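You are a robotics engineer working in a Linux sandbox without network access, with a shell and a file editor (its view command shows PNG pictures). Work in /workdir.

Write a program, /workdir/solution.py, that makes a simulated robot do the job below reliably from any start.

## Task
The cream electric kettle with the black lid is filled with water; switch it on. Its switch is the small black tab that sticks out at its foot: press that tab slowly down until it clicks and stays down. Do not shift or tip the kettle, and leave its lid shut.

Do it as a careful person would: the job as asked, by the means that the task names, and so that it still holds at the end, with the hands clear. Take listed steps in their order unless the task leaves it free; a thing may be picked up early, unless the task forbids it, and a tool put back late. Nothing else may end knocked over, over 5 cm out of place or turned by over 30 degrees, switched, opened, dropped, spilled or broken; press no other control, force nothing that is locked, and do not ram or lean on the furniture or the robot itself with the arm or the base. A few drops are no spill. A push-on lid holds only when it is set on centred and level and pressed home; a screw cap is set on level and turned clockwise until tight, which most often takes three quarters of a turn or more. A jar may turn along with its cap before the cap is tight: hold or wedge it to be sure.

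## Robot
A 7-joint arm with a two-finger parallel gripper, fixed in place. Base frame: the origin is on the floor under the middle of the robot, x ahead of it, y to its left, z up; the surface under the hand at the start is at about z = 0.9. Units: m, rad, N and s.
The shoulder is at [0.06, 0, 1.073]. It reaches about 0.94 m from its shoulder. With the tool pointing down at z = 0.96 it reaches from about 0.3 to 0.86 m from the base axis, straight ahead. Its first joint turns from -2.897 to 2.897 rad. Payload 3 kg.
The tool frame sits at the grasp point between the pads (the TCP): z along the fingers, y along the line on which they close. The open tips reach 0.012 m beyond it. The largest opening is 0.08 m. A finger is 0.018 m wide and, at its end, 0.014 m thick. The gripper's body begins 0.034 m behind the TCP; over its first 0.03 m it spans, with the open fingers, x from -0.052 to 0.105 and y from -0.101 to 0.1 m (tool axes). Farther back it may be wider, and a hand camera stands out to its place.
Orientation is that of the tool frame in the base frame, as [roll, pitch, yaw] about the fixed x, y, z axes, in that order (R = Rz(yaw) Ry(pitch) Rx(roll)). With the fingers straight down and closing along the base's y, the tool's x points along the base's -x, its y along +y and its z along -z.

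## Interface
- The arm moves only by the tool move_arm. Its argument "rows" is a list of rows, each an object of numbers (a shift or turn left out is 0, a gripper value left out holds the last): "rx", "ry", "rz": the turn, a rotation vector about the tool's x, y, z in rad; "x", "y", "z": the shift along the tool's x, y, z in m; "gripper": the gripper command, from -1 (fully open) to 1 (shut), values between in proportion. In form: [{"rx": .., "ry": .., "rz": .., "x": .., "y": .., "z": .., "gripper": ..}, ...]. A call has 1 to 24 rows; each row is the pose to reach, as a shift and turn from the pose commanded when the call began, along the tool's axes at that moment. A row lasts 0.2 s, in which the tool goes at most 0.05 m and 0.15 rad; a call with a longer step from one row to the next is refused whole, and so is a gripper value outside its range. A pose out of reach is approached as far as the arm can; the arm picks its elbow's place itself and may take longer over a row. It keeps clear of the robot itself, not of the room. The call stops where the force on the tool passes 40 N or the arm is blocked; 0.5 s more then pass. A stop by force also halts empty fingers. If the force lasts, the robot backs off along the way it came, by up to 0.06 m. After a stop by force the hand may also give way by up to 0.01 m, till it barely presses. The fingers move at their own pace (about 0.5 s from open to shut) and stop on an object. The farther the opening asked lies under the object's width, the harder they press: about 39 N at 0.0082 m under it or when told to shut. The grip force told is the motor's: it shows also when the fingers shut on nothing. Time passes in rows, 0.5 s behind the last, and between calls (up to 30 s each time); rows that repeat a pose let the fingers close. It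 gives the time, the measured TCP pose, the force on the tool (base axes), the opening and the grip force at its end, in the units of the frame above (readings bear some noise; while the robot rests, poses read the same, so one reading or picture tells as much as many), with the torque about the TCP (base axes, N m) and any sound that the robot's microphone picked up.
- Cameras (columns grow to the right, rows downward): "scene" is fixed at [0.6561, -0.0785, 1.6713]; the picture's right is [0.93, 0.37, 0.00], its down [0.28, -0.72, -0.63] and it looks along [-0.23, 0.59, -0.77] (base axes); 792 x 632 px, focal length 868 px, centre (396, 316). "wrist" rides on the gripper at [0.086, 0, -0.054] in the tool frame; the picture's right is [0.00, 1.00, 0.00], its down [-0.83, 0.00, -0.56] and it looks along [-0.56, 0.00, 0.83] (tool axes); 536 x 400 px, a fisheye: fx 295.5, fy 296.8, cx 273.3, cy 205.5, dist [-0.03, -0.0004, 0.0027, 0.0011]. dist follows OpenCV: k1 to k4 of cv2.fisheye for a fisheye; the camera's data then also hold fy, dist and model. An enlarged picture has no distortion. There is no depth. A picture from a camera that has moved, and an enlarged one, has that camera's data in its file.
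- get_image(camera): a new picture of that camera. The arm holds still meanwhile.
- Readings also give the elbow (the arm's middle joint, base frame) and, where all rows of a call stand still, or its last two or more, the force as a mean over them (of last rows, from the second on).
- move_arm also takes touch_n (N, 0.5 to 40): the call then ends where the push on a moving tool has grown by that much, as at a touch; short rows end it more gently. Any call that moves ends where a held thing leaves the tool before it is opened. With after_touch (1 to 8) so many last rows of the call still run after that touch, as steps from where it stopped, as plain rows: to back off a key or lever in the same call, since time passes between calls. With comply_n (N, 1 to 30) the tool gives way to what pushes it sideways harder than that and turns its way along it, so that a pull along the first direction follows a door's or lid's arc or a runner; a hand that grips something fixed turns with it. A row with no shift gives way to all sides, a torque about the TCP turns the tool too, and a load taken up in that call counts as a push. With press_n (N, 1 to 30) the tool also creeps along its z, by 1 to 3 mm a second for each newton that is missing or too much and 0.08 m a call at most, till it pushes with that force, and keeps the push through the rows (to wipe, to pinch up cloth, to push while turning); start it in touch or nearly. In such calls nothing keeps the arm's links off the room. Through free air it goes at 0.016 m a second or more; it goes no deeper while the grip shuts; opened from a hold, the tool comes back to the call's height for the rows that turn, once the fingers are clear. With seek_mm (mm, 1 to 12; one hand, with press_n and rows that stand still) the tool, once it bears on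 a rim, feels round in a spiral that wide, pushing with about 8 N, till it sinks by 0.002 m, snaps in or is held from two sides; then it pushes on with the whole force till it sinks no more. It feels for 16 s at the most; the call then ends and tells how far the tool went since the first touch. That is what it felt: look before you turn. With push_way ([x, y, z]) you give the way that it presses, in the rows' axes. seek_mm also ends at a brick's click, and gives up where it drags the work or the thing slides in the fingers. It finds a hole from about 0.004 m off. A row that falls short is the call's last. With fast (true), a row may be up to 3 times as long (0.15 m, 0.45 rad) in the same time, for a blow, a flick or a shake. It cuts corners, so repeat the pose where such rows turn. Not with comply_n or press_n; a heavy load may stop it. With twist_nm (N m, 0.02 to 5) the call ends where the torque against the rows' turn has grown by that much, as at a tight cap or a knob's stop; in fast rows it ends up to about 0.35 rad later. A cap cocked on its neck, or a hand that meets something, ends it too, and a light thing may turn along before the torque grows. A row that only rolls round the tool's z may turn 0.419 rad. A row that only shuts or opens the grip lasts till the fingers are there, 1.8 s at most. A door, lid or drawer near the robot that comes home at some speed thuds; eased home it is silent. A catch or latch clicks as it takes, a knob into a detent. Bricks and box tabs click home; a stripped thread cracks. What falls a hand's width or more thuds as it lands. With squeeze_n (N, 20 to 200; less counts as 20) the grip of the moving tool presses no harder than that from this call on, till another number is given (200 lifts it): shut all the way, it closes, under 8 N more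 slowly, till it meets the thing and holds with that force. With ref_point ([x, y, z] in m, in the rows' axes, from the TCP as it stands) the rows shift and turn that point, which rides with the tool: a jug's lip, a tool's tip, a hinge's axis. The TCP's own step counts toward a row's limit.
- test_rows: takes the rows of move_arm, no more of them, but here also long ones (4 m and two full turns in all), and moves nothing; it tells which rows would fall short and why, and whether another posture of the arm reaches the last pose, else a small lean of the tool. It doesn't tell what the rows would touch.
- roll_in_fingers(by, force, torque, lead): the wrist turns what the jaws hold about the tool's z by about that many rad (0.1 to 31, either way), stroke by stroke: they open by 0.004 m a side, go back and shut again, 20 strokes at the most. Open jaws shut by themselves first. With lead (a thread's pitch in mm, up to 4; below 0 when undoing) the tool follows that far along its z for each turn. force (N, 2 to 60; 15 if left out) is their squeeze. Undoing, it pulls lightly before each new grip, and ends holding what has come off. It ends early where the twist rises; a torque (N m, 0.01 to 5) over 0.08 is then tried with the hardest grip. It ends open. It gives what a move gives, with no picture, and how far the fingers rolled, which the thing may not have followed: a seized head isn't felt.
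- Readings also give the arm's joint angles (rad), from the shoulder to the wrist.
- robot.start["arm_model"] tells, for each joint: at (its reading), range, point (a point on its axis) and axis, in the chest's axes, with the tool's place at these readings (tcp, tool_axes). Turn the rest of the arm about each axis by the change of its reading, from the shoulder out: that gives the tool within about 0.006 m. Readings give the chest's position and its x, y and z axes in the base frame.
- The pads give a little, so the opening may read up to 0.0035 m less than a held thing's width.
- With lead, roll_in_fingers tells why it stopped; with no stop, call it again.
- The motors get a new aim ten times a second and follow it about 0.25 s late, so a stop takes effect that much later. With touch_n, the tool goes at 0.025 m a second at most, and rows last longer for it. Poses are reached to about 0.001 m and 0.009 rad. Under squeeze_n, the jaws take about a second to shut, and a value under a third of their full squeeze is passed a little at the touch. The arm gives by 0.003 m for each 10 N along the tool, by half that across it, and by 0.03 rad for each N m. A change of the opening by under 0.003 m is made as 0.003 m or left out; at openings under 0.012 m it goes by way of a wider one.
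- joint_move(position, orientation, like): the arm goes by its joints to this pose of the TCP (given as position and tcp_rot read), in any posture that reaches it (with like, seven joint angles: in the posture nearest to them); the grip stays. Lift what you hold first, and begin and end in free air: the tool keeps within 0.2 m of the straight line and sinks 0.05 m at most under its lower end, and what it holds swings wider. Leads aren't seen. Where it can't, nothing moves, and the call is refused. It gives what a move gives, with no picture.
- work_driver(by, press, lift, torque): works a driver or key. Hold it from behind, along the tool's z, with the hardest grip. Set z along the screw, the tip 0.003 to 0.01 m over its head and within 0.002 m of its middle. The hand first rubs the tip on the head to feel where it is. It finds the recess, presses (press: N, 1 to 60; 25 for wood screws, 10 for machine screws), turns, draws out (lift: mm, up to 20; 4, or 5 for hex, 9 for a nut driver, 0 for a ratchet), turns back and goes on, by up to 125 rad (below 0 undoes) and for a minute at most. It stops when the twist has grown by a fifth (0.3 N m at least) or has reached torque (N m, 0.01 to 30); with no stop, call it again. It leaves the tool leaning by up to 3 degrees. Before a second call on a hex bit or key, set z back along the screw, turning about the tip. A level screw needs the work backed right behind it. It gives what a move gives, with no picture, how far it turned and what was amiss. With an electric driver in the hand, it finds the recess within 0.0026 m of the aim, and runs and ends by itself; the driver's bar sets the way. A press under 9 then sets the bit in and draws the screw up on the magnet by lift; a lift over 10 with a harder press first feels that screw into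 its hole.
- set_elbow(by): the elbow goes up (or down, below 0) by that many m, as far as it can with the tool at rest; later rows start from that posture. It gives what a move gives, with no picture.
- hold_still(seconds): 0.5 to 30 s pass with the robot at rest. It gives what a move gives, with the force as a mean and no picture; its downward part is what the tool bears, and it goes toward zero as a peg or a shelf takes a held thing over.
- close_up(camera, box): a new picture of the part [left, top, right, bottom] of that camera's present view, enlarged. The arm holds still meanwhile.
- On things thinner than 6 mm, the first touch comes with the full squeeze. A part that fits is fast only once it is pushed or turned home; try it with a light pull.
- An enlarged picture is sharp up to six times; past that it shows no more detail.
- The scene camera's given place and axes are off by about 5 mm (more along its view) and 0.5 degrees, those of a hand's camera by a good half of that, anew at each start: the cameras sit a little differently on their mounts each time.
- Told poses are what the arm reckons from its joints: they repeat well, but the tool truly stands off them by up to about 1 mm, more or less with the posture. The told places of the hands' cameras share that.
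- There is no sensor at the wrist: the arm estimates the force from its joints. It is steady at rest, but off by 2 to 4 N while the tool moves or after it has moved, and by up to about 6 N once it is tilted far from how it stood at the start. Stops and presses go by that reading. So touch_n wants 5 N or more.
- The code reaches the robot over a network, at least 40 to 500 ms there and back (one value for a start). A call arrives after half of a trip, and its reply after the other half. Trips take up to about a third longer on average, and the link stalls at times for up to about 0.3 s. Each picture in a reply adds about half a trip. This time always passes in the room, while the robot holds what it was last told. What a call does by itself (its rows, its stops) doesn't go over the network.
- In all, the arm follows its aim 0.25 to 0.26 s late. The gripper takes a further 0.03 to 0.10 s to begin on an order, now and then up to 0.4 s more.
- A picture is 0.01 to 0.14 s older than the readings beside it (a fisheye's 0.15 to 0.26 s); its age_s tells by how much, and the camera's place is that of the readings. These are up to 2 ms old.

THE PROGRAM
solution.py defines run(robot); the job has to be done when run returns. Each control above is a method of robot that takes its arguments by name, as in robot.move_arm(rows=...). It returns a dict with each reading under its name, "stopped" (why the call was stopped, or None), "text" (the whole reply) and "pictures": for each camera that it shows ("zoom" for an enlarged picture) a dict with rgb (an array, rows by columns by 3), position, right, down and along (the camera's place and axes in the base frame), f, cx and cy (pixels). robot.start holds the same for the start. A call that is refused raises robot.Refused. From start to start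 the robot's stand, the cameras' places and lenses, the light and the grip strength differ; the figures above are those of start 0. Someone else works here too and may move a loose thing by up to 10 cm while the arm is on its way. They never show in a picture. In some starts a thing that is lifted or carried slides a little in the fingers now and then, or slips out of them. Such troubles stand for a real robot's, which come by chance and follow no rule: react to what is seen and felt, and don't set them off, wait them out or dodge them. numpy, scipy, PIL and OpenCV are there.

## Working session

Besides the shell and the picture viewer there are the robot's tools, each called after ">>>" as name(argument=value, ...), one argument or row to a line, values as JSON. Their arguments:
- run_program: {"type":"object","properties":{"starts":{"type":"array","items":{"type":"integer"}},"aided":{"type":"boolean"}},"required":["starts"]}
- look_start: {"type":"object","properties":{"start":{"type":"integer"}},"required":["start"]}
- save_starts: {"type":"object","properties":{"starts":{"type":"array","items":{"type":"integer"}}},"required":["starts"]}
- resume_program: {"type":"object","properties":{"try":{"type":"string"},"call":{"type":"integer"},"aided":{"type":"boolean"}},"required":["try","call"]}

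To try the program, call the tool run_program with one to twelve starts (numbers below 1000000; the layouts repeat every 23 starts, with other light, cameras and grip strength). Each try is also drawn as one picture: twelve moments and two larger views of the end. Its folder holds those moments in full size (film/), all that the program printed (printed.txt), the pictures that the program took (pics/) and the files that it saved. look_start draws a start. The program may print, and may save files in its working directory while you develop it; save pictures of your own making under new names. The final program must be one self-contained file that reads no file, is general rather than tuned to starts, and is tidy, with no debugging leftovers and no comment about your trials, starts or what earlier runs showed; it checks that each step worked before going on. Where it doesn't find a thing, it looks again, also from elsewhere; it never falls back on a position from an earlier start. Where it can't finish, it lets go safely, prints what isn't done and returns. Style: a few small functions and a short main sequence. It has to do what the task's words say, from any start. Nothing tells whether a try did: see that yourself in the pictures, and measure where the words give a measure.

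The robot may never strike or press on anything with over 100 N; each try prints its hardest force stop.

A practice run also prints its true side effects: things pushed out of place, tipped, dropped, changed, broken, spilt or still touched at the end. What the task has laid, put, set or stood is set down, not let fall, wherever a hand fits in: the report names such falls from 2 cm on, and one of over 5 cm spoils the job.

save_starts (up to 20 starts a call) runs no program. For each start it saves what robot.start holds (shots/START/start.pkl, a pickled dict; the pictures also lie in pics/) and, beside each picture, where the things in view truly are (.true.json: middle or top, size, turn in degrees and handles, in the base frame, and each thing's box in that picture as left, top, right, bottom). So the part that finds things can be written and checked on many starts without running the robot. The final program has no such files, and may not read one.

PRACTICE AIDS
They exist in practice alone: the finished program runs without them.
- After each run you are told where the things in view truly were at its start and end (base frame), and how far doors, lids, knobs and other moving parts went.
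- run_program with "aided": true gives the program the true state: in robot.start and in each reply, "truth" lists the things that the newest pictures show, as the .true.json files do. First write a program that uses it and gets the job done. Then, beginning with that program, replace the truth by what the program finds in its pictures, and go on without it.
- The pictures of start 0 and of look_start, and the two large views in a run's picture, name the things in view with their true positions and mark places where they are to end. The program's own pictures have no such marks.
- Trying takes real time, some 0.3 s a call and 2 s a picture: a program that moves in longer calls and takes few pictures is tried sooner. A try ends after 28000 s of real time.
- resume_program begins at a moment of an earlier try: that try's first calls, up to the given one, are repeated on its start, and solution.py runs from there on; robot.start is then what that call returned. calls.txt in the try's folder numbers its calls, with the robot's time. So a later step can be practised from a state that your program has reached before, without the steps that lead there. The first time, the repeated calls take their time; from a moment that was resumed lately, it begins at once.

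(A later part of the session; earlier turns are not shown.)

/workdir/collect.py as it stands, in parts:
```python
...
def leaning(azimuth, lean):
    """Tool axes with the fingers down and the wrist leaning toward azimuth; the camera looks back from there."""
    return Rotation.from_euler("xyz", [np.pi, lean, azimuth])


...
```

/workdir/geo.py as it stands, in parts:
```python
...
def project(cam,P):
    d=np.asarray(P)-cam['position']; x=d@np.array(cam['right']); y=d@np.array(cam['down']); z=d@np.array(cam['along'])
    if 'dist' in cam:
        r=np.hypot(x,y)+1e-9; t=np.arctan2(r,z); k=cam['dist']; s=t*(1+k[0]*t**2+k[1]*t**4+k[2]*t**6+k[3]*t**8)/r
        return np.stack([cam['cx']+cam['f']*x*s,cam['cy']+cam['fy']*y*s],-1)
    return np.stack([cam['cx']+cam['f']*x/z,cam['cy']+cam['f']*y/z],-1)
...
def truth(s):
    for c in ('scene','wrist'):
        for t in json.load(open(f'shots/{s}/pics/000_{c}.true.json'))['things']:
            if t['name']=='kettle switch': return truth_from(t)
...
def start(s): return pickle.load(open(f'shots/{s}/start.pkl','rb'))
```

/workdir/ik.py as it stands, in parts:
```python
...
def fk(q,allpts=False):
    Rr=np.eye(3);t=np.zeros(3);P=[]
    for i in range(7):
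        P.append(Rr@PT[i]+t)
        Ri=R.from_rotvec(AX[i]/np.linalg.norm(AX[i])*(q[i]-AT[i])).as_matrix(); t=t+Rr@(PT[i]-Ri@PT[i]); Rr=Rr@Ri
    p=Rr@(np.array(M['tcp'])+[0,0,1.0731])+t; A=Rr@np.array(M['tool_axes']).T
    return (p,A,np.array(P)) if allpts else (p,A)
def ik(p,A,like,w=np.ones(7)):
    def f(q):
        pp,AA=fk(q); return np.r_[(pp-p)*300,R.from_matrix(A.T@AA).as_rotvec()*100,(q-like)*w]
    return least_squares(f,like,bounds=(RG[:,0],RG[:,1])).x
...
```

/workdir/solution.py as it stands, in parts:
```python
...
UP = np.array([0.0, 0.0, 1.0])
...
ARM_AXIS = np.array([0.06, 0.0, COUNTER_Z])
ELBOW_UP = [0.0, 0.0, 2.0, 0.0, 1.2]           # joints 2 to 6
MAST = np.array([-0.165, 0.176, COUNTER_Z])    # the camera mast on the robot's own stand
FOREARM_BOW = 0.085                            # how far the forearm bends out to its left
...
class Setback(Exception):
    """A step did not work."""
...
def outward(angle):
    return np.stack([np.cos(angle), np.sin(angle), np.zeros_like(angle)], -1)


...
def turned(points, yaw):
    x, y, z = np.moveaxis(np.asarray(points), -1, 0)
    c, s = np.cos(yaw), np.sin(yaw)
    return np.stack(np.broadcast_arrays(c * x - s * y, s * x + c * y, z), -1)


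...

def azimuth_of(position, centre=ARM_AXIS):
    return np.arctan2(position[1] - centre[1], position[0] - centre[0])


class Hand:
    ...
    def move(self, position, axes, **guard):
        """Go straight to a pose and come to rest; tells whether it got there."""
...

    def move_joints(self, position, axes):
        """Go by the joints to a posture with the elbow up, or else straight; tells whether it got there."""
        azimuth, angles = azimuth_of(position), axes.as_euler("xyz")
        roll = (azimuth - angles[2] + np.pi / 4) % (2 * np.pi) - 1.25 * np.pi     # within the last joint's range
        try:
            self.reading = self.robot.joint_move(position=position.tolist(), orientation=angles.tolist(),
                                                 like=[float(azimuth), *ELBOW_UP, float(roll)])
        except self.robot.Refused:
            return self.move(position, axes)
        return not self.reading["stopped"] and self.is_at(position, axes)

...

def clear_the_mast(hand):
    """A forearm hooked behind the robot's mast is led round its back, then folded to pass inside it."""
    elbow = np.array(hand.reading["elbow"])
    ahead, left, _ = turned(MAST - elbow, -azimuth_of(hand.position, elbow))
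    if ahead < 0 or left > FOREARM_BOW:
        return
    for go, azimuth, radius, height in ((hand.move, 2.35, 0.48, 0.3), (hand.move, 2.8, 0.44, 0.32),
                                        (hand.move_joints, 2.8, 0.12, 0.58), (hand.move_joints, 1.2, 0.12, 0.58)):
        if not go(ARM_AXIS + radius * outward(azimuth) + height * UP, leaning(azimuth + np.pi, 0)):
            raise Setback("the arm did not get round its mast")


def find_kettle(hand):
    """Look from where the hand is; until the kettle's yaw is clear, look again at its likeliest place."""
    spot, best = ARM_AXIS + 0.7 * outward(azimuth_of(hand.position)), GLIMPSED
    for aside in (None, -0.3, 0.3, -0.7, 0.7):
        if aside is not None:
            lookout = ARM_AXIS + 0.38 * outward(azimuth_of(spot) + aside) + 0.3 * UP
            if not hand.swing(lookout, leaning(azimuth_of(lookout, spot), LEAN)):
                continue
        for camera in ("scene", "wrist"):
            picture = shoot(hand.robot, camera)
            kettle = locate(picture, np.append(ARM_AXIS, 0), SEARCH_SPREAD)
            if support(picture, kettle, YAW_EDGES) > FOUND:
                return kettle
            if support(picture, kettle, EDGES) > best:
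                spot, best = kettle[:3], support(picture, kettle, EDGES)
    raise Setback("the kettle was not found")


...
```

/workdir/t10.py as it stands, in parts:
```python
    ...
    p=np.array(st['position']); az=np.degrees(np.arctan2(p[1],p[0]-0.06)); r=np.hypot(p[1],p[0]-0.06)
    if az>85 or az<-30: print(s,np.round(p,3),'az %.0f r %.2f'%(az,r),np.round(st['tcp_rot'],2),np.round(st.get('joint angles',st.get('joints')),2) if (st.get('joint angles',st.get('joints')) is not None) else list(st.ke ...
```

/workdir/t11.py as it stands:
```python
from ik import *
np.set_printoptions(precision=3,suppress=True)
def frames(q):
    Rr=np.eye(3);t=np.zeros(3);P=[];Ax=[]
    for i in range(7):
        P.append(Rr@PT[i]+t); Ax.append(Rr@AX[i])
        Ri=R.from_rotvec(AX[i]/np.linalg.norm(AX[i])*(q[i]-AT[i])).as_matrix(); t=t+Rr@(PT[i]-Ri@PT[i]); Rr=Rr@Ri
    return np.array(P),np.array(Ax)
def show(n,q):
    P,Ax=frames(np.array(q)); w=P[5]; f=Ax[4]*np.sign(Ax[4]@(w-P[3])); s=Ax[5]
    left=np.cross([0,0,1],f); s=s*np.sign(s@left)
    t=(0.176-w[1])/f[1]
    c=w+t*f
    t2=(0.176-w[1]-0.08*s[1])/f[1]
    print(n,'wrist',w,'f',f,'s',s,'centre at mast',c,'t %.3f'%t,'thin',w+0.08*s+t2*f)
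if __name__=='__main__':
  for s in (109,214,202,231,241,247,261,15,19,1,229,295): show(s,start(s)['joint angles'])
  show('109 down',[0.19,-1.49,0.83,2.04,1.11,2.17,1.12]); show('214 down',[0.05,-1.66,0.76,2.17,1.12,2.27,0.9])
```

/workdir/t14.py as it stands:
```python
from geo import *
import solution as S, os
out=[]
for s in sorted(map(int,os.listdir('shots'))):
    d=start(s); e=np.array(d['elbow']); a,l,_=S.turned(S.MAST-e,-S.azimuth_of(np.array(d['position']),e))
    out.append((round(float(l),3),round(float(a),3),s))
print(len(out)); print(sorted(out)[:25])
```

>>> save_starts(
  starts=[440,441,442,443,444,445,446,447,448,449,450,451,452,453,454,455,456,457,458,459],
)

```text
shots/440: start.pkl, pics/000_scene.true.json, pics/000_wrist.true.json
shots/441: start.pkl, pics/000_scene.true.json, pics/000_wrist.true.json
shots/442: start.pkl, pics/000_scene.true.json, pics/000_wrist.true.json
shots/443: start.pkl, pics/000_scene.true.json, pics/000_wrist.true.json
shots/444: start.pkl, pics/000_scene.true.json, pics/000_wrist.true.json
shots/445: start.pkl, pics/000_scene.true.json, pics/000_wrist.true.json
shots/446: start.pkl, pics/000_scene.true.json, pics/000_wrist.true.json
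shots/447: start.pkl, pics/000_scene.true.json, pics/000_wrist.true.json
shots/448: start.pkl, pics/000_scene.true.json, pics/000_wrist.true.json
shots/449: start.pkl, pics/000_scene.true.json, pics/000_wrist.true.json
shots/450: start.pkl, pics/000_scene.true.json, pics/000_wrist.true.json
shots/451: start.pkl, pics/000_scene.true.json, pics/000_wrist.true.json
shots/452: start.pkl, pics/000_scene.true.json, pics/000_wrist.true.json
shots/453: start.pkl, pics/000_scene.true.json, pics/000_wrist.true.json
shots/454: start.pkl, pics/000_scene.true.json, pics/000_wrist.true.json
shots/455: start.pkl, pics/000_scene.true.json, pics/000_wrist.true.json
shots/456: start.pkl, pics/000_scene.true.json, pics/000_wrist.true.json
shots/457: start.pkl, pics/000_scene.true.json, pics/000_wrist.true.json
shots/458: start.pkl, pics/000_scene.true.json, pics/000_wrist.true.json
shots/459: start.pkl, pics/000_scene.true.json, pics/000_wrist.true.json
```

>>> save_starts(
  starts=[460,461,462,463,464,465,466,467,468,469,470,471,472,473,474,475,476,477,478,479],
)

```text
shots/460: start.pkl, pics/000_scene.true.json, pics/000_wrist.true.json
shots/461: start.pkl, pics/000_scene.true.json, pics/000_wrist.true.json
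shots/462: start.pkl, pics/000_scene.true.json, pics/000_wrist.true.json
shots/463: start.pkl, pics/000_scene.true.json, pics/000_wrist.true.json
shots/464: start.pkl, pics/000_scene.true.json, pics/000_wrist.true.json
shots/465: start.pkl, pics/000_scene.true.json, pics/000_wrist.true.json
shots/466: start.pkl, pics/000_scene.true.json, pics/000_wrist.true.json
shots/467: start.pkl, pics/000_scene.true.json, pics/000_wrist.true.json
shots/468: start.pkl, pics/000_scene.true.json, pics/000_wrist.true.json
shots/469: start.pkl, pics/000_scene.true.json, pics/000_wrist.true.json
shots/470: start.pkl, pics/000_scene.true.json, pics/000_wrist.true.json
shots/471: start.pkl, pics/000_scene.true.json, pics/000_wrist.true.json
shots/472: start.pkl, pics/000_scene.true.json, pics/000_wrist.true.json
shots/473: start.pkl, pics/000_scene.true.json, pics/000_wrist.true.json
shots/474: start.pkl, pics/000_scene.true.json, pics/000_wrist.true.json
shots/475: start.pkl, pics/000_scene.true.json, pics/000_wrist.true.json
shots/476: start.pkl, pics/000_scene.true.json, pics/000_wrist.true.json
shots/477: start.pkl, pics/000_scene.true.json, pics/000_wrist.true.json
shots/478: start.pkl, pics/000_scene.true.json, pics/000_wrist.true.json
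shots/479: start.pkl, pics/000_scene.true.json, pics/000_wrist.true.json
```

>>> save_starts(
  starts=[480,481,482,483,484,485,486,487,488,489,490,491,492,493,494,495,496,497,498,499],
)

```text
shots/480: start.pkl, pics/000_scene.true.json, pics/000_wrist.true.json
shots/481: start.pkl, pics/000_scene.true.json, pics/000_wrist.true.json
shots/482: start.pkl, pics/000_scene.true.json, pics/000_wrist.true.json
shots/483: start.pkl, pics/000_scene.true.json, pics/000_wrist.true.json
shots/484: start.pkl, pics/000_scene.true.json, pics/000_wrist.true.json
shots/485: start.pkl, pics/000_scene.true.json, pics/000_wrist.true.json
shots/486: start.pkl, pics/000_scene.true.json, pics/000_wrist.true.json
shots/487: start.pkl, pics/000_scene.true.json, pics/000_wrist.true.json
shots/488: start.pkl, pics/000_scene.true.json, pics/000_wrist.true.json
shots/489: start.pkl, pics/000_scene.true.json, pics/000_wrist.true.json
shots/490: start.pkl, pics/000_scene.true.json, pics/000_wrist.true.json
shots/491: start.pkl, pics/000_scene.true.json, pics/000_wrist.true.json
shots/492: start.pkl, pics/000_scene.true.json, pics/000_wrist.true.json
shots/493: start.pkl, pics/000_scene.true.json, pics/000_wrist.true.json
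shots/494: start.pkl, pics/000_scene.true.json, pics/000_wrist.true.json
shots/495: start.pkl, pics/000_scene.true.json, pics/000_wrist.true.json
shots/496: start.pkl, pics/000_scene.true.json, pics/000_wrist.true.json
shots/497: start.pkl, pics/000_scene.true.json, pics/000_wrist.true.json
shots/498: start.pkl, pics/000_scene.true.json, pics/000_wrist.true.json
shots/499: start.pkl, pics/000_scene.true.json, pics/000_wrist.true.json
```

```bash
cd /workdir && python t14.py
```

```text
341
[(0.027, 0.273, 353), (0.03, 0.266, 494), (0.033, 0.279, 352), (0.033, 0.281, 363), (0.035, 0.277, 370), (0.038, 0.276, 109), (0.04, 0.27, 309), (0.042, 0.285, 487), (0.047, 0.281, 436), (0.05, 0.279, 214), (0.117, 0.147, 375), (0.118, 0.22, 347), (0.119, 0.14, 227), (0.119, 0.215, 452), (0.119, 0.231, 384), (0.12, 0.188, 358), (0.12, 0.209, 264), (0.12, 0.241, 467), (0.121, 0.247, 315), (0.122, 0.222, 247), (0.122, 0.258, 19), (0.123, 0.213, 241), (0.123, 0.216, 456), (0.124, 0.204, 362), (0.125, 0.175, 251)]
```

```bash
cd /workdir && python - <<'EOF'
from geo import *
for s in (353,494,352,363,370,109,309,487,436,214):
    d=start(s); p=np.array(d['position']); print(s,np.round(p,3),'az %.0f r %.2f'%(np.degrees(np.arctan2(p[1],p[0]-.06)),np.hypot(p[0]-.06,p[1])),np.round(d['elbow'],2),np.round(truth(s),2))
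s=open('main_v6.py').read()
old=s[s.index("    for go, azimuth, radius, height in"):s.index("        if not go(ARM_AXIS")]
s=s.replace(old,'''    for go, azimuth, radius, height in ((hand.move, 2.35, 0.5, 0.3), (hand.move, 3.05, 0.5, 0.3),
                                        (hand.move_joints, 3.05, 0.12, 0.58), (hand.move_joints, 1.2, 0.12, 0.58)):
''')
open('main_v6.py','w').write(s)
s=s.replace('''            raise Setback("the arm did not get round its mast")
''','''            print('FAIL', hand.reading['stopped'], np.round(hand.reading['joint angles'],2))
            raise Setback("the arm did not get round its mast")
        print(np.round(hand.reading['elbow'],2).tolist(), np.round(hand.reading['joint angles'],2), hand.reading['clock'])
''')
s=s.replace('''        except self.robot.Refused:
''','''        except self.robot.Refused as e:
            print('REFUSED', e)
''')
open('solution.py','w').write(s)
EOF
```

```text
353 [-0.162  0.376  1.215] az 121 r 0.44 [-0.11 -0.09  1.34] [0.15 0.71 0.9  0.79]
494 [-0.168  0.375  1.262] az 121 r 0.44 [-0.09 -0.08  1.35] [0.11 0.68 0.9  0.79]
352 [-0.155  0.365  1.243] az 120 r 0.42 [-0.1  -0.1   1.34] [0.11 0.68 0.9  0.79]
363 [-0.148  0.369  1.211] az 119 r 0.42 [-0.11 -0.1   1.33] [0.15 0.71 0.9  0.79]
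370 [-0.16   0.378  1.202] az 120 r 0.44 [-0.09 -0.09  1.35] [0.15 0.71 0.9  0.79]
109 [-0.156  0.38   1.193] az 120 r 0.44 [-0.09 -0.09  1.35] [0.15 0.71 0.9  0.79]
309 [-0.15   0.382  1.219] az 119 r 0.44 [-0.09 -0.09  1.35] [0.15 0.71 0.9  0.79]
487 [-0.166  0.376  1.172] az 121 r 0.44 [-0.06 -0.09  1.36] [0.11 0.68 0.9  0.79]
436 [-0.122  0.368  1.207] az 116 r 0.41 [-0.11 -0.1   1.33] [0.15 0.71 0.9  0.79]
214 [-0.098  0.366  1.173] az 113 r 0.40 [-0.14 -0.11  1.31] [0.11 0.68 0.9  0.79]
```

>>> run_program(
  starts=[214,353,494,352,363,370,309,487,436,109],
  aided=true,
)

```text
start 214: the program ran to its end; ended at 58 s after 37 calls; force stops 0; side effects: none; picture: runs/040_start214/film.png
truly, at the start (base frame, m): kettle switch middle [0.22, 0.65, 0.938], turned to -0.0 degrees (shut 0.0, open 14.0); spoon middle [-0.09, 0.627, 0.992], turned -45.0 degrees; utensil crock middle [-0.096, 0.633, 0.965], turned -45.0 degrees; kettle lid middle [0.115, 0.682, 1.115], turned to -0.0 degrees (shut 0.0, open 82.0); kettle middle [0.135, 0.701, 1.014], turned 45.0 degrees
truly, at the end (base frame, m): kettle switch middle [0.219, 0.65, 0.928], turned to 14.0 degrees (shut 0.0, open 14.0); dishwasher wall switch middle [0.463, 0.647, 1.143], turned to 7.0 degrees (shut -7.0, open 7.0); kettle base plug middle [0.352, 0.762, 1.04], turned -45.0 degrees; kettle lid middle [0.115, 0.682, 1.115], turned to -0.0 degrees (shut 0.0, open 82.0); kettle middle [0.135, 0.701, 1.014], turned 45.0 degrees; kettle base cord middle [0.293, 0.752, 0.926]; kettle base middle [0.114, 0.677, 0.911], turned -45.0 degrees; spoon middle [-0.09, 0.627, 0.992], turned -45.0 degrees; utensil crock middle [-0.096, 0.633, 0.965], turned -45.0 degrees
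truly, parts that move: kettle switch turns from 0 (shut) to 14 (open) degrees: -0 at the start, -0 to 14 on the way, 14 at the end; kettle lid turns from 0 (shut) to 82 (open) degrees: -0 at the start, -0 to -0 on the way, -0 at the end; dishwasher wall switch turns from -7 (shut) to 7 (open) degrees: 7 at the start, 7 to 7 on the way, 7 at the end
[-0.03, -0.05, 1.38] [ 1.22 -0.38  0.96  1.95  0.31  1.43 -0.26] 5.9
[-0.0, -0.15, 1.36] [ 1.64 -0.59  1.1   1.93  0.52  1.52 -0.42] 9.1
[0.17, -0.15, 1.34] [ 2.28 -0.85  0.14  1.55  0.16  2.42 -0.56] 11.4
[-0.01, -0.16, 1.35] [ 1.16 -0.81  0.01  1.56  0.01  2.38 -0.03] 14.0
The kettle is on: its tab stays down and its lamp is lit.

start 353: the program ran to its end; ended at 55 s after 33 calls; force stops 0; side effects: none; picture: runs/040_start353/film.png
truly, at the start (base frame, m): kettle switch middle [0.256, 0.685, 0.938], turned to -0.0 degrees (shut 0.0, open 14.0); spoon middle [-0.054, 0.662, 0.992], turned -45.0 degrees; utensil crock middle [-0.06, 0.668, 0.965], turned -45.0 degrees
truly, at the end (base frame, m): kettle switch middle [0.255, 0.686, 0.928], turned to 14.0 degrees (shut 0.0, open 14.0); kettle base plug middle [0.387, 0.798, 1.04], turned -45.0 degrees; kettle lid middle [0.15, 0.717, 1.115], turned to -0.0 degrees (shut 0.0, open 82.0); kettle middle [0.17, 0.736, 1.014], turned 45.0 degrees; kettle base cord middle [0.328, 0.787, 0.926]; kettle base middle [0.15, 0.713, 0.911], turned -45.0 degrees; spoon middle [-0.054, 0.662, 0.992], turned -45.0 degrees; utensil crock middle [-0.06, 0.668, 0.965], turned -45.0 degrees
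truly, parts that move: kettle switch turns from 0 (shut) to 14 (open) degrees: -0 at the start, -0 to 14 on the way, 14 at the end; kettle lid turns from 0 (shut) to 82 (open) degrees: -0 at the start, -0 to -0 on the way, -0 at the end; dishwasher wall switch turns from -7 (shut) to 7 (open) degrees: 7 at the start, 7 to 7 on the way, 7 at the end
[-0.01, -0.04, 1.39] [ 1.32 -0.33  0.89  1.95  0.26  1.42 -0.21] 6.0
[0.01, -0.13, 1.37] [ 1.72 -0.52  1.07  1.94  0.46  1.48 -0.37] 9.2
[0.17, -0.15, 1.34] [ 2.28 -0.85  0.14  1.55  0.16  2.43 -0.56] 11.4
[-0.01, -0.16, 1.35] [ 1.16 -0.8   0.    1.56  0.01  2.39 -0.02] 14.0
The kettle is on: its tab stays down and its lamp is lit.

start 494: the program ran to its end; ended at 24 s after 19 calls; force stops 0; side effects: none; picture: runs/040_start494/film.png
truly, at the start (base frame, m): kettle switch middle [0.22, 0.65, 0.938], turned to -0.0 degrees (shut 0.0, open 14.0); spoon middle [-0.09, 0.627, 0.992], turned -45.0 degrees; utensil crock middle [-0.096, 0.633, 0.965], turned -45.0 degrees; kettle lid middle [0.115, 0.682, 1.115], turned to -0.0 degrees (shut 0.0, open 82.0)
truly, at the end (base frame, m): kettle switch middle [0.22, 0.65, 0.938], turned to -0.0 degrees (shut 0.0, open 14.0)
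truly, parts that move: kettle switch turns from 0 (shut) to 14 (open) degrees: -0 at the start, -0 to -0 on the way, -0 at the end; kettle lid turns from 0 (shut) to 82 (open) degrees: -0 at the start, -0 to -0 on the way, -0 at the end
[-0.01, -0.04, 1.39] [ 1.35 -0.33  0.86  1.96  0.25  1.4  -0.2 ] 6.0
[0.01, -0.13, 1.37] [ 1.73 -0.51  1.07  1.94  0.44  1.48 -0.36] 9.2
REFUSED it found no way there; nothing moved
FAIL None [ 2.03 -0.91  0.34  1.83  0.33  2.17 -0.61]
Setback: the arm did not get round its mast.
FAIL None [ 2.04 -0.9   0.34  1.86  0.32  2.14 -0.6 ]
Setback: the arm did not get round its mast.
FAIL None [ 2.04 -0.9   0.34  1.86  0.32  2.14 -0.6 ]
Setback: the arm did not get round its mast.
FAIL None [ 2.04 -0.9   0.34  1.86  0.32  2.14 -0.6 ]
Setback: the arm did not get round its mast.
Not done: the kettle could not be seen to be switched on.

start 352: the program ran to its end; ended at 29 s after 19 calls; force stops 0; side effects: none; picture: runs/040_start352/film.png
truly, at the start (base frame, m): kettle switch middle [0.22, 0.65, 0.938], turned to -0.0 degrees (shut 0.0, open 14.0); spoon middle [-0.09, 0.627, 0.992], turned -45.0 degrees; utensil crock middle [-0.096, 0.633, 0.965], turned -45.0 degrees; kettle lid middle [0.115, 0.682, 1.115], turned to -0.0 degrees (shut 0.0, open 82.0)
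truly, at the end (base frame, m): kettle switch middle [0.22, 0.65, 0.938], turned to -0.0 degrees (shut 0.0, open 14.0)
truly, parts that move: kettle switch turns from 0 (shut) to 14 (open) degrees: -0 at the start, -0 to -0 on the way, -0 at the end; kettle lid turns from 0 (shut) to 82 (open) degrees: -0 at the start, -0 to -0 on the way, -0 at the end
[-0.01, -0.04, 1.39] [ 1.35 -0.32  0.86  1.95  0.25  1.41 -0.2 ] 6.5
[0.01, -0.13, 1.37] [ 1.74 -0.51  1.06  1.94  0.44  1.48 -0.36] 9.9
REFUSED it found no way there; nothing moved
FAIL None [ 2.06 -0.91  0.28  1.78  0.29  2.23 -0.63]
Setback: the arm did not get round its mast.
FAIL None [ 2.04 -0.91  0.29  1.84  0.28  2.16 -0.62]
Setback: the arm did not get round its mast.
FAIL None [ 2.04 -0.91  0.29  1.84  0.28  2.16 -0.62]
Setback: the arm did not get round its mast.
FAIL None [ 2.04 -0.91  0.29  1.84  0.28  2.16 -0.62]
Setback: the arm did not get round its mast.
Not done: the kettle could not be seen to be switched on.

start 363: the program ran to its end; ended at 55 s after 32 calls; force stops 0; side effects: none; picture: runs/040_start363/film.png
truly, at the start (base frame, m): kettle switch middle [0.256, 0.685, 0.938], turned to -0.0 degrees (shut 0.0, open 14.0); spoon middle [-0.054, 0.662, 0.992], turned -45.0 degrees; utensil crock middle [-0.06, 0.668, 0.965], turned -45.0 degrees
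truly, at the end (base frame, m): kettle switch middle [0.255, 0.686, 0.928], turned to 14.0 degrees (shut 0.0, open 14.0); kettle base plug middle [0.387, 0.798, 1.04], turned -45.0 degrees; kettle lid middle [0.15, 0.717, 1.115], turned to -0.0 degrees (shut 0.0, open 82.0); kettle middle [0.17, 0.736, 1.014], turned 45.0 degrees; kettle base cord middle [0.328, 0.787, 0.926]; kettle base middle [0.15, 0.713, 0.911], turned -45.0 degrees; spoon middle [-0.054, 0.662, 0.992], turned -45.0 degrees; utensil crock middle [-0.06, 0.668, 0.965], turned -45.0 degrees
truly, parts that move: kettle switch turns from 0 (shut) to 14 (open) degrees: -0 at the start, -0 to 14 on the way, 14 at the end; kettle lid turns from 0 (shut) to 82 (open) degrees: -0 at the start, -0 to -0 on the way, -0 at the end
[-0.02, -0.04, 1.39] [ 1.32 -0.34  0.89  1.95  0.26  1.41 -0.22] 6.0
[0.0, -0.13, 1.37] [ 1.7  -0.52  1.08  1.93  0.46  1.49 -0.36] 9.2
[0.17, -0.15, 1.34] [ 2.28 -0.85  0.14  1.55  0.16  2.43 -0.56] 11.5
[-0.01, -0.16, 1.35] [ 1.16 -0.81  0.01  1.56  0.01  2.39 -0.03] 14.2
The kettle is on: its tab stays down and its lamp is lit.

start 370: the program ran to its end; ended at 55 s after 31 calls; force stops 0; side effects: none; picture: runs/040_start370/film.png
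truly, at the start (base frame, m): kettle switch middle [0.256, 0.685, 0.938], turned to -0.0 degrees (shut 0.0, open 14.0); spoon middle [-0.054, 0.662, 0.992], turned -45.0 degrees; utensil crock middle [-0.06, 0.668, 0.965], turned -45.0 degrees
truly, at the end (base frame, m): kettle switch middle [0.255, 0.685, 0.928], turned to 14.0 degrees (shut 0.0, open 14.0); kettle base plug middle [0.388, 0.798, 1.04], turned -45.0 degrees; kettle lid middle [0.151, 0.717, 1.115], turned to -0.0 degrees (shut 0.0, open 82.0); kettle middle [0.171, 0.736, 1.014], turned 45.0 degrees; kettle base cord middle [0.328, 0.787, 0.926]; kettle base middle [0.15, 0.713, 0.911], turned -45.0 degrees; spoon middle [-0.054, 0.662, 0.992], turned -45.0 degrees; utensil crock middle [-0.06, 0.668, 0.965], turned -45.0 degrees
truly, parts that move: kettle switch turns from 0 (shut) to 14 (open) degrees: -0 at the start, -0 to 14 on the way, 14 at the end; kettle lid turns from 0 (shut) to 82 (open) degrees: -0 at the start, -0 to -0 on the way, -0 at the end
[-0.01, -0.03, 1.39] [ 1.39 -0.31  0.84  1.95  0.23  1.4  -0.19] 6.0
[0.01, -0.12, 1.37] [ 1.76 -0.49  1.05  1.94  0.43  1.47 -0.34] 9.2
[0.17, -0.15, 1.34] [ 2.28 -0.85  0.14  1.55  0.16  2.42 -0.55] 11.5
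[-0.01, -0.16, 1.35] [ 1.16 -0.81  0.01  1.56  0.01  2.39 -0.02] 14.1
The kettle is on: its tab stays down and its lamp is lit.

start 309: the program ran to its end; ended at 61 s after 35 calls; force stops 0; side effects: none; picture: runs/040_start309/film.png
truly, at the start (base frame, m): kettle switch middle [0.256, 0.685, 0.938], turned to -0.0 degrees (shut 0.0, open 14.0); spoon middle [-0.054, 0.662, 0.992], turned -45.0 degrees; utensil crock middle [-0.06, 0.668, 0.965], turned -45.0 degrees
truly, at the end (base frame, m): kettle switch middle [0.255, 0.686, 0.928], turned to 14.0 degrees (shut 0.0, open 14.0); dishwasher wall switch middle [0.498, 0.682, 1.143], turned to 7.0 degrees (shut -7.0, open 7.0); kettle base plug middle [0.387, 0.798, 1.04], turned -45.0 degrees; kettle lid middle [0.15, 0.717, 1.115], turned to -0.0 degrees (shut 0.0, open 82.0); kettle middle [0.17, 0.736, 1.014], turned 45.0 degrees; kettle base cord middle [0.328, 0.787, 0.926]; kettle base middle [0.15, 0.713, 0.911], turned -45.0 degrees; spoon middle [-0.054, 0.662, 0.992], turned -45.0 degrees; utensil crock middle [-0.06, 0.668, 0.965], turned -45.0 degrees
truly, parts that move: kettle switch turns from 0 (shut) to 14 (open) degrees: -0 at the start, -0 to 14 on the way, 14 at the end; kettle lid turns from 0 (shut) to 82 (open) degrees: -0 at the start, -0 to -0 on the way, -0 at the end; dishwasher wall switch turns from -7 (shut) to 7 (open) degrees: 7 at the start, 7 to 7 on the way, 7 at the end
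[-0.01, -0.03, 1.39] [ 1.37 -0.32  0.85  1.95  0.24  1.41 -0.2 ] 6.1
[0.01, -0.12, 1.37] [ 1.74 -0.49  1.07  1.93  0.43  1.48 -0.34] 9.3
[0.17, -0.15, 1.34] [ 2.28 -0.85  0.14  1.55  0.16  2.42 -0.55] 11.7
[-0.01, -0.16, 1.35] [ 1.16 -0.81  0.01  1.56  0.01  2.39 -0.03] 14.4
The kettle is on: its tab stays down and its lamp is lit.

start 487: the program ran to its end; ended at 55 s after 33 calls; force stops 0; side effects: none; picture: runs/040_start487/film.png
truly, at the start (base frame, m): kettle switch middle [0.221, 0.65, 0.938], turned to -0.0 degrees (shut 0.0, open 14.0); spoon middle [-0.09, 0.627, 0.992], turned -45.0 degrees; utensil crock middle [-0.095, 0.633, 0.965], turned -45.0 degrees; kettle lid middle [0.115, 0.682, 1.115], turned to -0.0 degrees (shut 0.0, open 82.0)
truly, at the end (base frame, m): kettle switch middle [0.22, 0.65, 0.928], turned to 14.0 degrees (shut 0.0, open 14.0); kettle base plug middle [0.352, 0.762, 1.04], turned -45.0 degrees; kettle lid middle [0.115, 0.682, 1.115], turned to -0.0 degrees (shut 0.0, open 82.0); kettle middle [0.135, 0.701, 1.014], turned 45.0 degrees; kettle base cord middle [0.293, 0.752, 0.926]; kettle base middle [0.115, 0.677, 0.911], turned -45.0 degrees; spoon middle [-0.09, 0.627, 0.992], turned -45.0 degrees; utensil crock middle [-0.095, 0.633, 0.965], turned -45.0 degrees
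truly, parts that move: kettle switch turns from 0 (shut) to 14 (open) degrees: -0 at the start, -0 to 14 on the way, 14 at the end; kettle lid turns from 0 (shut) to 82 (open) degrees: -0 at the start, -0 to -0 on the way, -0 at the end; dishwasher wall switch turns from -7 (shut) to 7 (open) degrees: 7 at the start, 7 to 7 on the way, 7 at the end
[-0.01, -0.03, 1.39] [ 1.36 -0.32  0.86  1.95  0.24  1.4  -0.2 ] 6.0
[0.01, -0.13, 1.37] [ 1.73 -0.5   1.07  1.93  0.44  1.48 -0.35] 9.2
[0.17, -0.15, 1.34] [ 2.28 -0.85  0.14  1.55  0.16  2.43 -0.56] 11.6
[-0.01, -0.16, 1.35] [ 1.16 -0.81  0.01  1.56  0.01  2.39 -0.03] 14.2
The kettle is on: its tab stays down and its lamp is lit.

start 436: the program ran to its end; ended at 60 s after 34 calls; force stops 0; side effects: none; picture: runs/040_start436/film.png
truly, at the start (base frame, m): kettle switch middle [0.256, 0.685, 0.938], turned to -0.0 degrees (shut 0.0, open 14.0); spoon middle [-0.054, 0.662, 0.992], turned -45.0 degrees; utensil crock middle [-0.06, 0.668, 0.965], turned -45.0 degrees
truly, at the end (base frame, m): kettle switch middle [0.255, 0.686, 0.928], turned to 14.0 degrees (shut 0.0, open 14.0); kettle base plug middle [0.387, 0.798, 1.04], turned -45.0 degrees; kettle lid middle [0.15, 0.717, 1.115], turned to -0.0 degrees (shut 0.0, open 82.0); kettle middle [0.17, 0.736, 1.014], turned 45.0 degrees; kettle base cord middle [0.328, 0.787, 0.926]; kettle base middle [0.15, 0.713, 0.911], turned -45.0 degrees; spoon middle [-0.054, 0.662, 0.992], turned -45.0 degrees; utensil crock middle [-0.06, 0.668, 0.965], turned -45.0 degrees
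truly, parts that move: kettle switch turns from 0 (shut) to 14 (open) degrees: -0 at the start, -0 to 14 on the way, 14 at the end; kettle lid turns from 0 (shut) to 82 (open) degrees: -0 at the start, -0 to -0 on the way, -0 at the end
[-0.02, -0.04, 1.39] [ 1.31 -0.34  0.9   1.95  0.26  1.42 -0.22] 6.2
[0.01, -0.13, 1.37] [ 1.7  -0.53  1.08  1.93  0.46  1.48 -0.37] 9.4
[0.17, -0.15, 1.34] [ 2.28 -0.85  0.14  1.55  0.16  2.42 -0.56] 11.9
[-0.01, -0.16, 1.35] [ 1.16 -0.81  0.01  1.56  0.01  2.39 -0.03] 14.6
The kettle is on: its tab stays down and its lamp is lit.

start 109: the program ran to its end; ended at 64 s after 35 calls; force stops 0; side effects: none; picture: runs/040_start109/film.png
truly, at the start (base frame, m): kettle switch middle [0.256, 0.685, 0.938], turned to -0.0 degrees (shut 0.0, open 14.0); spoon middle [-0.054, 0.662, 0.992], turned -45.0 degrees; utensil crock middle [-0.06, 0.668, 0.965], turned -45.0 degrees
truly, at the end (base frame, m): kettle switch middle [0.255, 0.685, 0.928], turned to 14.0 degrees (shut 0.0, open 14.0); kettle base plug middle [0.388, 0.798, 1.04], turned -45.0 degrees; kettle lid middle [0.151, 0.717, 1.115], turned to -0.0 degrees (shut 0.0, open 82.0); kettle middle [0.171, 0.736, 1.014], turned 45.0 degrees; kettle base cord middle [0.328, 0.787, 0.926]; kettle base middle [0.15, 0.713, 0.911], turned -45.0 degrees; spoon middle [-0.054, 0.662, 0.992], turned -45.0 degrees; utensil crock middle [-0.06, 0.668, 0.965], turned -45.0 degrees
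truly, parts that move: kettle switch turns from 0 (shut) to 14 (open) degrees: -0 at the start, -0 to 14 on the way, 14 at the end; kettle lid turns from 0 (shut) to 82 (open) degrees: -0 at the start, -0 to -0 on the way, -0 at the end; dishwasher wall switch turns from -7 (shut) to 7 (open) degrees: 7 at the start, 7 to 7 on the way, 7 at the end
[-0.01, -0.03, 1.39] [ 1.39 -0.31  0.84  1.95  0.23  1.41 -0.18] 6.2
[0.01, -0.12, 1.37] [ 1.76 -0.49  1.05  1.94  0.43  1.47 -0.35] 9.6
[0.17, -0.15, 1.34] [ 2.28 -0.85  0.14  1.55  0.16  2.43 -0.56] 12.0
[-0.01, -0.16, 1.35] [ 1.16 -0.81  0.    1.56  0.01  2.39 -0.02] 14.8
The kettle is on: its tab stays down and its lamp is lit.
```

```bash
cd /workdir && cat > t15.py <<'EOF'
from t11 import *
def cloud(q):
    """(points, radii) roughly covering forearm, wrist, hand"""
    p,A=fk(q); P,Ax=frames(q); w=P[5]; f=Ax[4]*np.sign(Ax[4]@(w-P[3])); s=Ax[5]*SIGN
    pts=[];
    for t in np.linspace(0.22,0.38,4): pts.append((w-t*f,0.06))
    for t in np.linspace(0.0,0.22,6): pts.append((w-t*f+0.08*s,0.03))
    pts.append((w,0.06)); pts.append((w+0.05*s,0.06))
    for t in np.linspace(0.10,0.27,4): pts.append((p-t*A[:,2],0.05))
    for y in (-0.075,0,0.075): pts.append((p-0.06*A[:,2]+y*A[:,1],0.035))
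    pts.append((p-0.054*A[:,2]+0.086*A[:,0],0.03))
    return np.array([a for a,_ in pts]),np.array([b for _,b in pts])
P,Ax=frames(np.array([1.5,-0.3,0,2,0,1.4,0]));SIGN=np.sign(Ax[5]@[-1,0,0])
def clear(q):
    X,r=cloud(np.array(q)); d=np.hypot(X[:,0]+0.168,X[:,1]-0.176)
    pole=(np.hypot(d,np.maximum(X[:,2]-1.6,0))-r-0.02)
    head=np.linalg.norm(X-[-0.15,0.21,1.56],axis=1)-r-0.09
    return pole.min(),head.min()
def path(n,a,b):
    a,b=np.array(a),np.array(b); qs=[a+(b-a)*t for t in np.linspace(0,1,21)]
    c=np.array([clear(q) for q in qs]); T=np.array([fk(q)[0] for q in qs]); E=np.array([frames(q)[0][3] for q in qs])
    u=(T[-1]-T[0]);u/=np.linalg.norm(u); dev=np.linalg.norm(np.cross(T-T[0],u),axis=1).max()
    print(n,'pole %.3f head %.3f'%tuple(c.min(0)),'at',c.argmin(0),'dev %.2f'%dev,'elbow toward wall %.2f'%((E-[0.06,0,0])@[0.707,-0.707,0]).max())
def post(az,r,z,like,w=np.ones(7)):
    return ik(np.array([0.06+r*np.cos(az),r*np.sin(az),z]),S.leaning(az+np.pi,0).as_matrix(),np.clip(like,RG[:,0]+1e-3,RG[:,1]-1e-3),w)
if __name__=='__main__':
    print('stall',fk(np.array([2.03,-0.91,0.34,1.83,0.33,2.17,-0.61]))[0],clear([2.03,-0.91,0.34,1.83,0.33,2.17,-0.61]))
    print('stall2',fk(np.array([2.06,-0.91,0.28,1.78,0.29,2.23,-0.63]))[0],clear([2.06,-0.91,0.28,1.78,0.29,2.23,-0.63]))
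    print('blocked',clear([1.84,-0.93,0.61,1.76,-0.25,2.11,-0.92]))
    W2=[1.73,-0.51,1.07,1.94,0.44,1.48,-0.36];W4=[1.16,-0.81,0.01,1.56,0.01,2.39,-0.03]
    W3=[2.28,-0.85,0.14,1.55,0.16,2.42,-0.56]
    path('now 2-3',W2,W3);path('now 3-4',W3,W4)
    for az in (3.05,3.3,3.5):
      for r,z in ((0.12,1.48),(0.10,1.48),(0.12,1.55),(0.08,1.55)):
        q=post(az,r,z,np.array([az,-0.8,0,1.55,0,2.4,0])); q4=post(1.2,r,z,np.array([1.2,-0.8,0,1.55,0,2.4,0]))
        print(az,r,z,q); path('   2-3',W2,q);path('   3-4',q,q4)
EOF
python t15.py
```

```text
stall [-0.167  0.022  1.402] (np.float64(0.024687759163581655), np.float64(0.025476947899401137))
stall2 [-0.137  0.022  1.421] (np.float64(0.03240492933486075), np.float64(0.01398009068290551))
blocked (np.float64(0.017141710899401117), np.float64(-0.008093104632148906))
now 2-3 pole 0.030 head 0.004 at [15 17] dev 0.05 elbow toward wall 0.18
now 3-4 pole 0.091 head 0.033 at [0 1] dev 0.04 elbow toward wall 0.18
3.05 0.12 1.48 [ 2.862 -0.811  0.038  1.564  0.04   2.388 -0.132]
   2-3 pole 0.075 head 0.032 at [17 19] dev 0.08 elbow toward wall 0.16
   3-4 pole 0.092 head 0.032 at [0 1] dev 0.05 elbow toward wall 0.17
3.05 0.1 1.48 [ 2.862 -0.845  0.031  1.567  0.035  2.419 -0.14 ]
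   2-3 pole 0.083 head 0.042 at [16 18] dev 0.08 elbow toward wall 0.16
   3-4 pole 0.108 head 0.048 at [13  1] dev 0.04 elbow toward wall 0.18
3.05 0.12 1.55 [ 2.862 -0.554  0.042  1.093  0.043  2.601 -0.115]
   2-3 pole 0.070 head 0.032 at [17 18] dev 0.09 elbow toward wall 0.10
   3-4 pole 0.092 head 0.039 at [0 1] dev 0.05 elbow toward wall 0.10
3.05 0.08 1.55 [ 2.862 -0.615  0.027  1.1    0.033  2.657 -0.136]
   2-3 pole 0.084 head 0.045 at [15 16] dev 0.10 elbow toward wall 0.11
   3-4 pole 0.124 head 0.069 at [14 16] dev 0.03 elbow toward wall 0.11
3.3 0.12 1.48 [ 2.862 -0.821  0.085  1.56   0.093  2.399 -0.311]
   2-3 pole 0.096 head 0.050 at [18 20] dev 0.08 elbow toward wall 0.16
   3-4 pole 0.093 head 0.033 at [2 4] dev 0.06 elbow toward wall 0.17
3.3 0.1 1.48 [ 2.862 -0.854  0.071  1.564  0.081  2.429 -0.329]
   2-3 pole 0.100 head 0.057 at [17 19] dev 0.08 elbow toward wall 0.17
   3-4 pole 0.109 head 0.049 at [2 3] dev 0.05 elbow toward wall 0.18
3.3 0.12 1.55 [ 2.862 -0.562  0.095  1.089  0.099  2.61  -0.272]
   2-3 pole 0.093 head 0.055 at [18 19] dev 0.10 elbow toward wall 0.10
   3-4 pole 0.093 head 0.040 at [2 4] dev 0.06 elbow toward wall 0.10
3.3 0.08 1.55 [ 2.862 -0.621  0.061  1.096  0.077  2.664 -0.319]
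   2-3 pole 0.099 head 0.060 at [16 17] dev 0.10 elbow toward wall 0.11
   3-4 pole 0.124 head 0.069 at [0 2] dev 0.04 elbow toward wall 0.12
3.5 0.12 1.48 [ 2.862 -0.835  0.12   1.555  0.134  2.414 -0.457]
   2-3 pole 0.117 head 0.071 at [19 20] dev 0.08 elbow toward wall 0.17
   3-4 pole 0.094 head 0.035 at [4 5] dev 0.07 elbow toward wall 0.18
3.5 0.1 1.48 [ 2.862 -0.866  0.099  1.559  0.117  2.442 -0.483]
   2-3 pole 0.117 head 0.073 at [18 20] dev 0.09 elbow toward wall 0.17
   3-4 pole 0.110 head 0.050 at [3 4] dev 0.06 elbow toward wall 0.19
3.5 0.12 1.55 [ 2.862 -0.573  0.133  1.083  0.145  2.623 -0.399]
   2-3 pole 0.115 head 0.077 at [19 20] dev 0.10 elbow toward wall 0.11
   3-4 pole 0.094 head 0.041 at [4 5] dev 0.07 elbow toward wall 0.10
3.5 0.08 1.55 [ 2.862 -0.628  0.085  1.091  0.112  2.675 -0.468]
   2-3 pole 0.114 head 0.075 at [17 18] dev 0.11 elbow toward wall 0.12
   3-4 pole 0.125 head 0.070 at [2 3] dev 0.04 elbow toward wall 0.12
```

```bash
cd /workdir && python - <<'EOF'
s=open('main_v6.py').read()
a=s.index("def clear_the_mast"); b=s.index("def find_kettle")
s=s[:a]+'''def clear_the_mast(hand):
    """A forearm hooked behind the robot's mast is led round its back, then folded to pass inside it."""
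    elbow = np.array(hand.reading["elbow"])
    ahead, left, _ = turned(MAST - elbow, -azimuth_of(hand.position, elbow))
    if ahead < 0 or left > FOREARM_BOW:
        return
    onward, back, front = abs(azimuth_of(hand.position)) + 0.25, 3.1, 1.2
    if not (all(hand.move(*hanging(azimuth, 0.5, 0.3)) for azimuth in (onward, back))
            and all(hand.move_joints(*hanging(azimuth, 0.08, 0.65), FOLDED) for azimuth in (back, front))):
        raise Setback("the arm did not get round its mast")


'''+s[b:]
s=s.replace('''def azimuth_of(position''','''def hanging(azimuth, radius, height):
    """A pose beside the arm's axis, with the fingers down and the camera on the inside."""
    return ARM_AXIS + radius * outward(azimuth) + height * UP, leaning(azimuth + np.pi, 0)


def azimuth_of(position''')
s=s.replace('''ELBOW_UP = [0.0, 0.0, 2.0, 0.0, 1.2]           # joints 2 to 6
''','''ELBOW_UP = [0.0, 0.0, 2.0, 0.0, 1.2]           # postures, as joints 2 to 6
FOLDED = [-0.6, 0.0, 1.1, 0.0, 2.7]
''')
s=s.replace('''    def move_joints(self, position, axes):
        """Go by the joints to a posture with the elbow up, or else straight; tells whether it got there."""''','''    def move_joints(self, position, axes, posture=ELBOW_UP):
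        """Go by the joints to a pose in about that posture, or else straight; tells whether it got there."""''')
s=s.replace("*ELBOW_UP, float(roll)","*posture, float(roll)")
open('main_v6.py','w').write(s)
s=s.replace('''        except self.robot.Refused:
''','''            if posture is FOLDED: print(np.round(self.reading['elbow'],2).tolist(), np.round(self.reading['joint angles'],2), self.reading['clock'], self.reading['stopped'])
        except self.robot.Refused as e:
            print('REFUSED', e)
''')
open('solution.py','w').write(s)
EOF
diff main_v5.py main_v6.py
```

```text
11c11,14
< ELBOW_UP = [0.0, 0.0, 2.0, 0.0, 1.2]           # joints 2 to 6
---
> ELBOW_UP = [0.0, 0.0, 2.0, 0.0, 1.2]           # postures, as joints 2 to 6
> FOLDED = [-0.6, 0.0, 1.1, 0.0, 2.7]
> MAST = np.array([-0.165, 0.176, COUNTER_Z])    # the camera mast on the robot's own stand
> FOREARM_BOW = 0.085                            # how far the forearm bends out to its left
189a193,197
> def hanging(azimuth, radius, height):
>     """A pose beside the arm's axis, with the fingers down and the camera on the inside."""
>     return ARM_AXIS + radius * outward(azimuth) + height * UP, leaning(azimuth + np.pi, 0)
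> 
> 
230,231c238,239
<     def move_joints(self, position, axes):
<         """Go by the joints to a posture with the elbow up, or else straight; tells whether it got there."""
---
>     def move_joints(self, position, axes, posture=ELBOW_UP):
>         """Go by the joints to a pose in about that posture, or else straight; tells whether it got there."""
236c244
<                                                  like=[float(azimuth), *ELBOW_UP, float(roll)])
---
>                                                  like=[float(azimuth), *posture, float(roll)])
257a266,277
> def clear_the_mast(hand):
>     """A forearm hooked behind the robot's mast is led round its back, then folded to pass inside it."""
>     elbow = np.array(hand.reading["elbow"])
>     ahead, left, _ = turned(MAST - elbow, -azimuth_of(hand.position, elbow))
>     if ahead < 0 or left > FOREARM_BOW:
>         return
>     onward, back, front = abs(azimuth_of(hand.position)) + 0.25, 3.1, 1.2
>     if not (all(hand.move(*hanging(azimuth, 0.5, 0.3)) for azimuth in (onward, back))
>             and all(hand.move_joints(*hanging(azimuth, 0.08, 0.65), FOLDED) for azimuth in (back, front))):
>         raise Setback("the arm did not get round its mast")
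> 
> 
318a339
>             clear_the_mast(hand)
```

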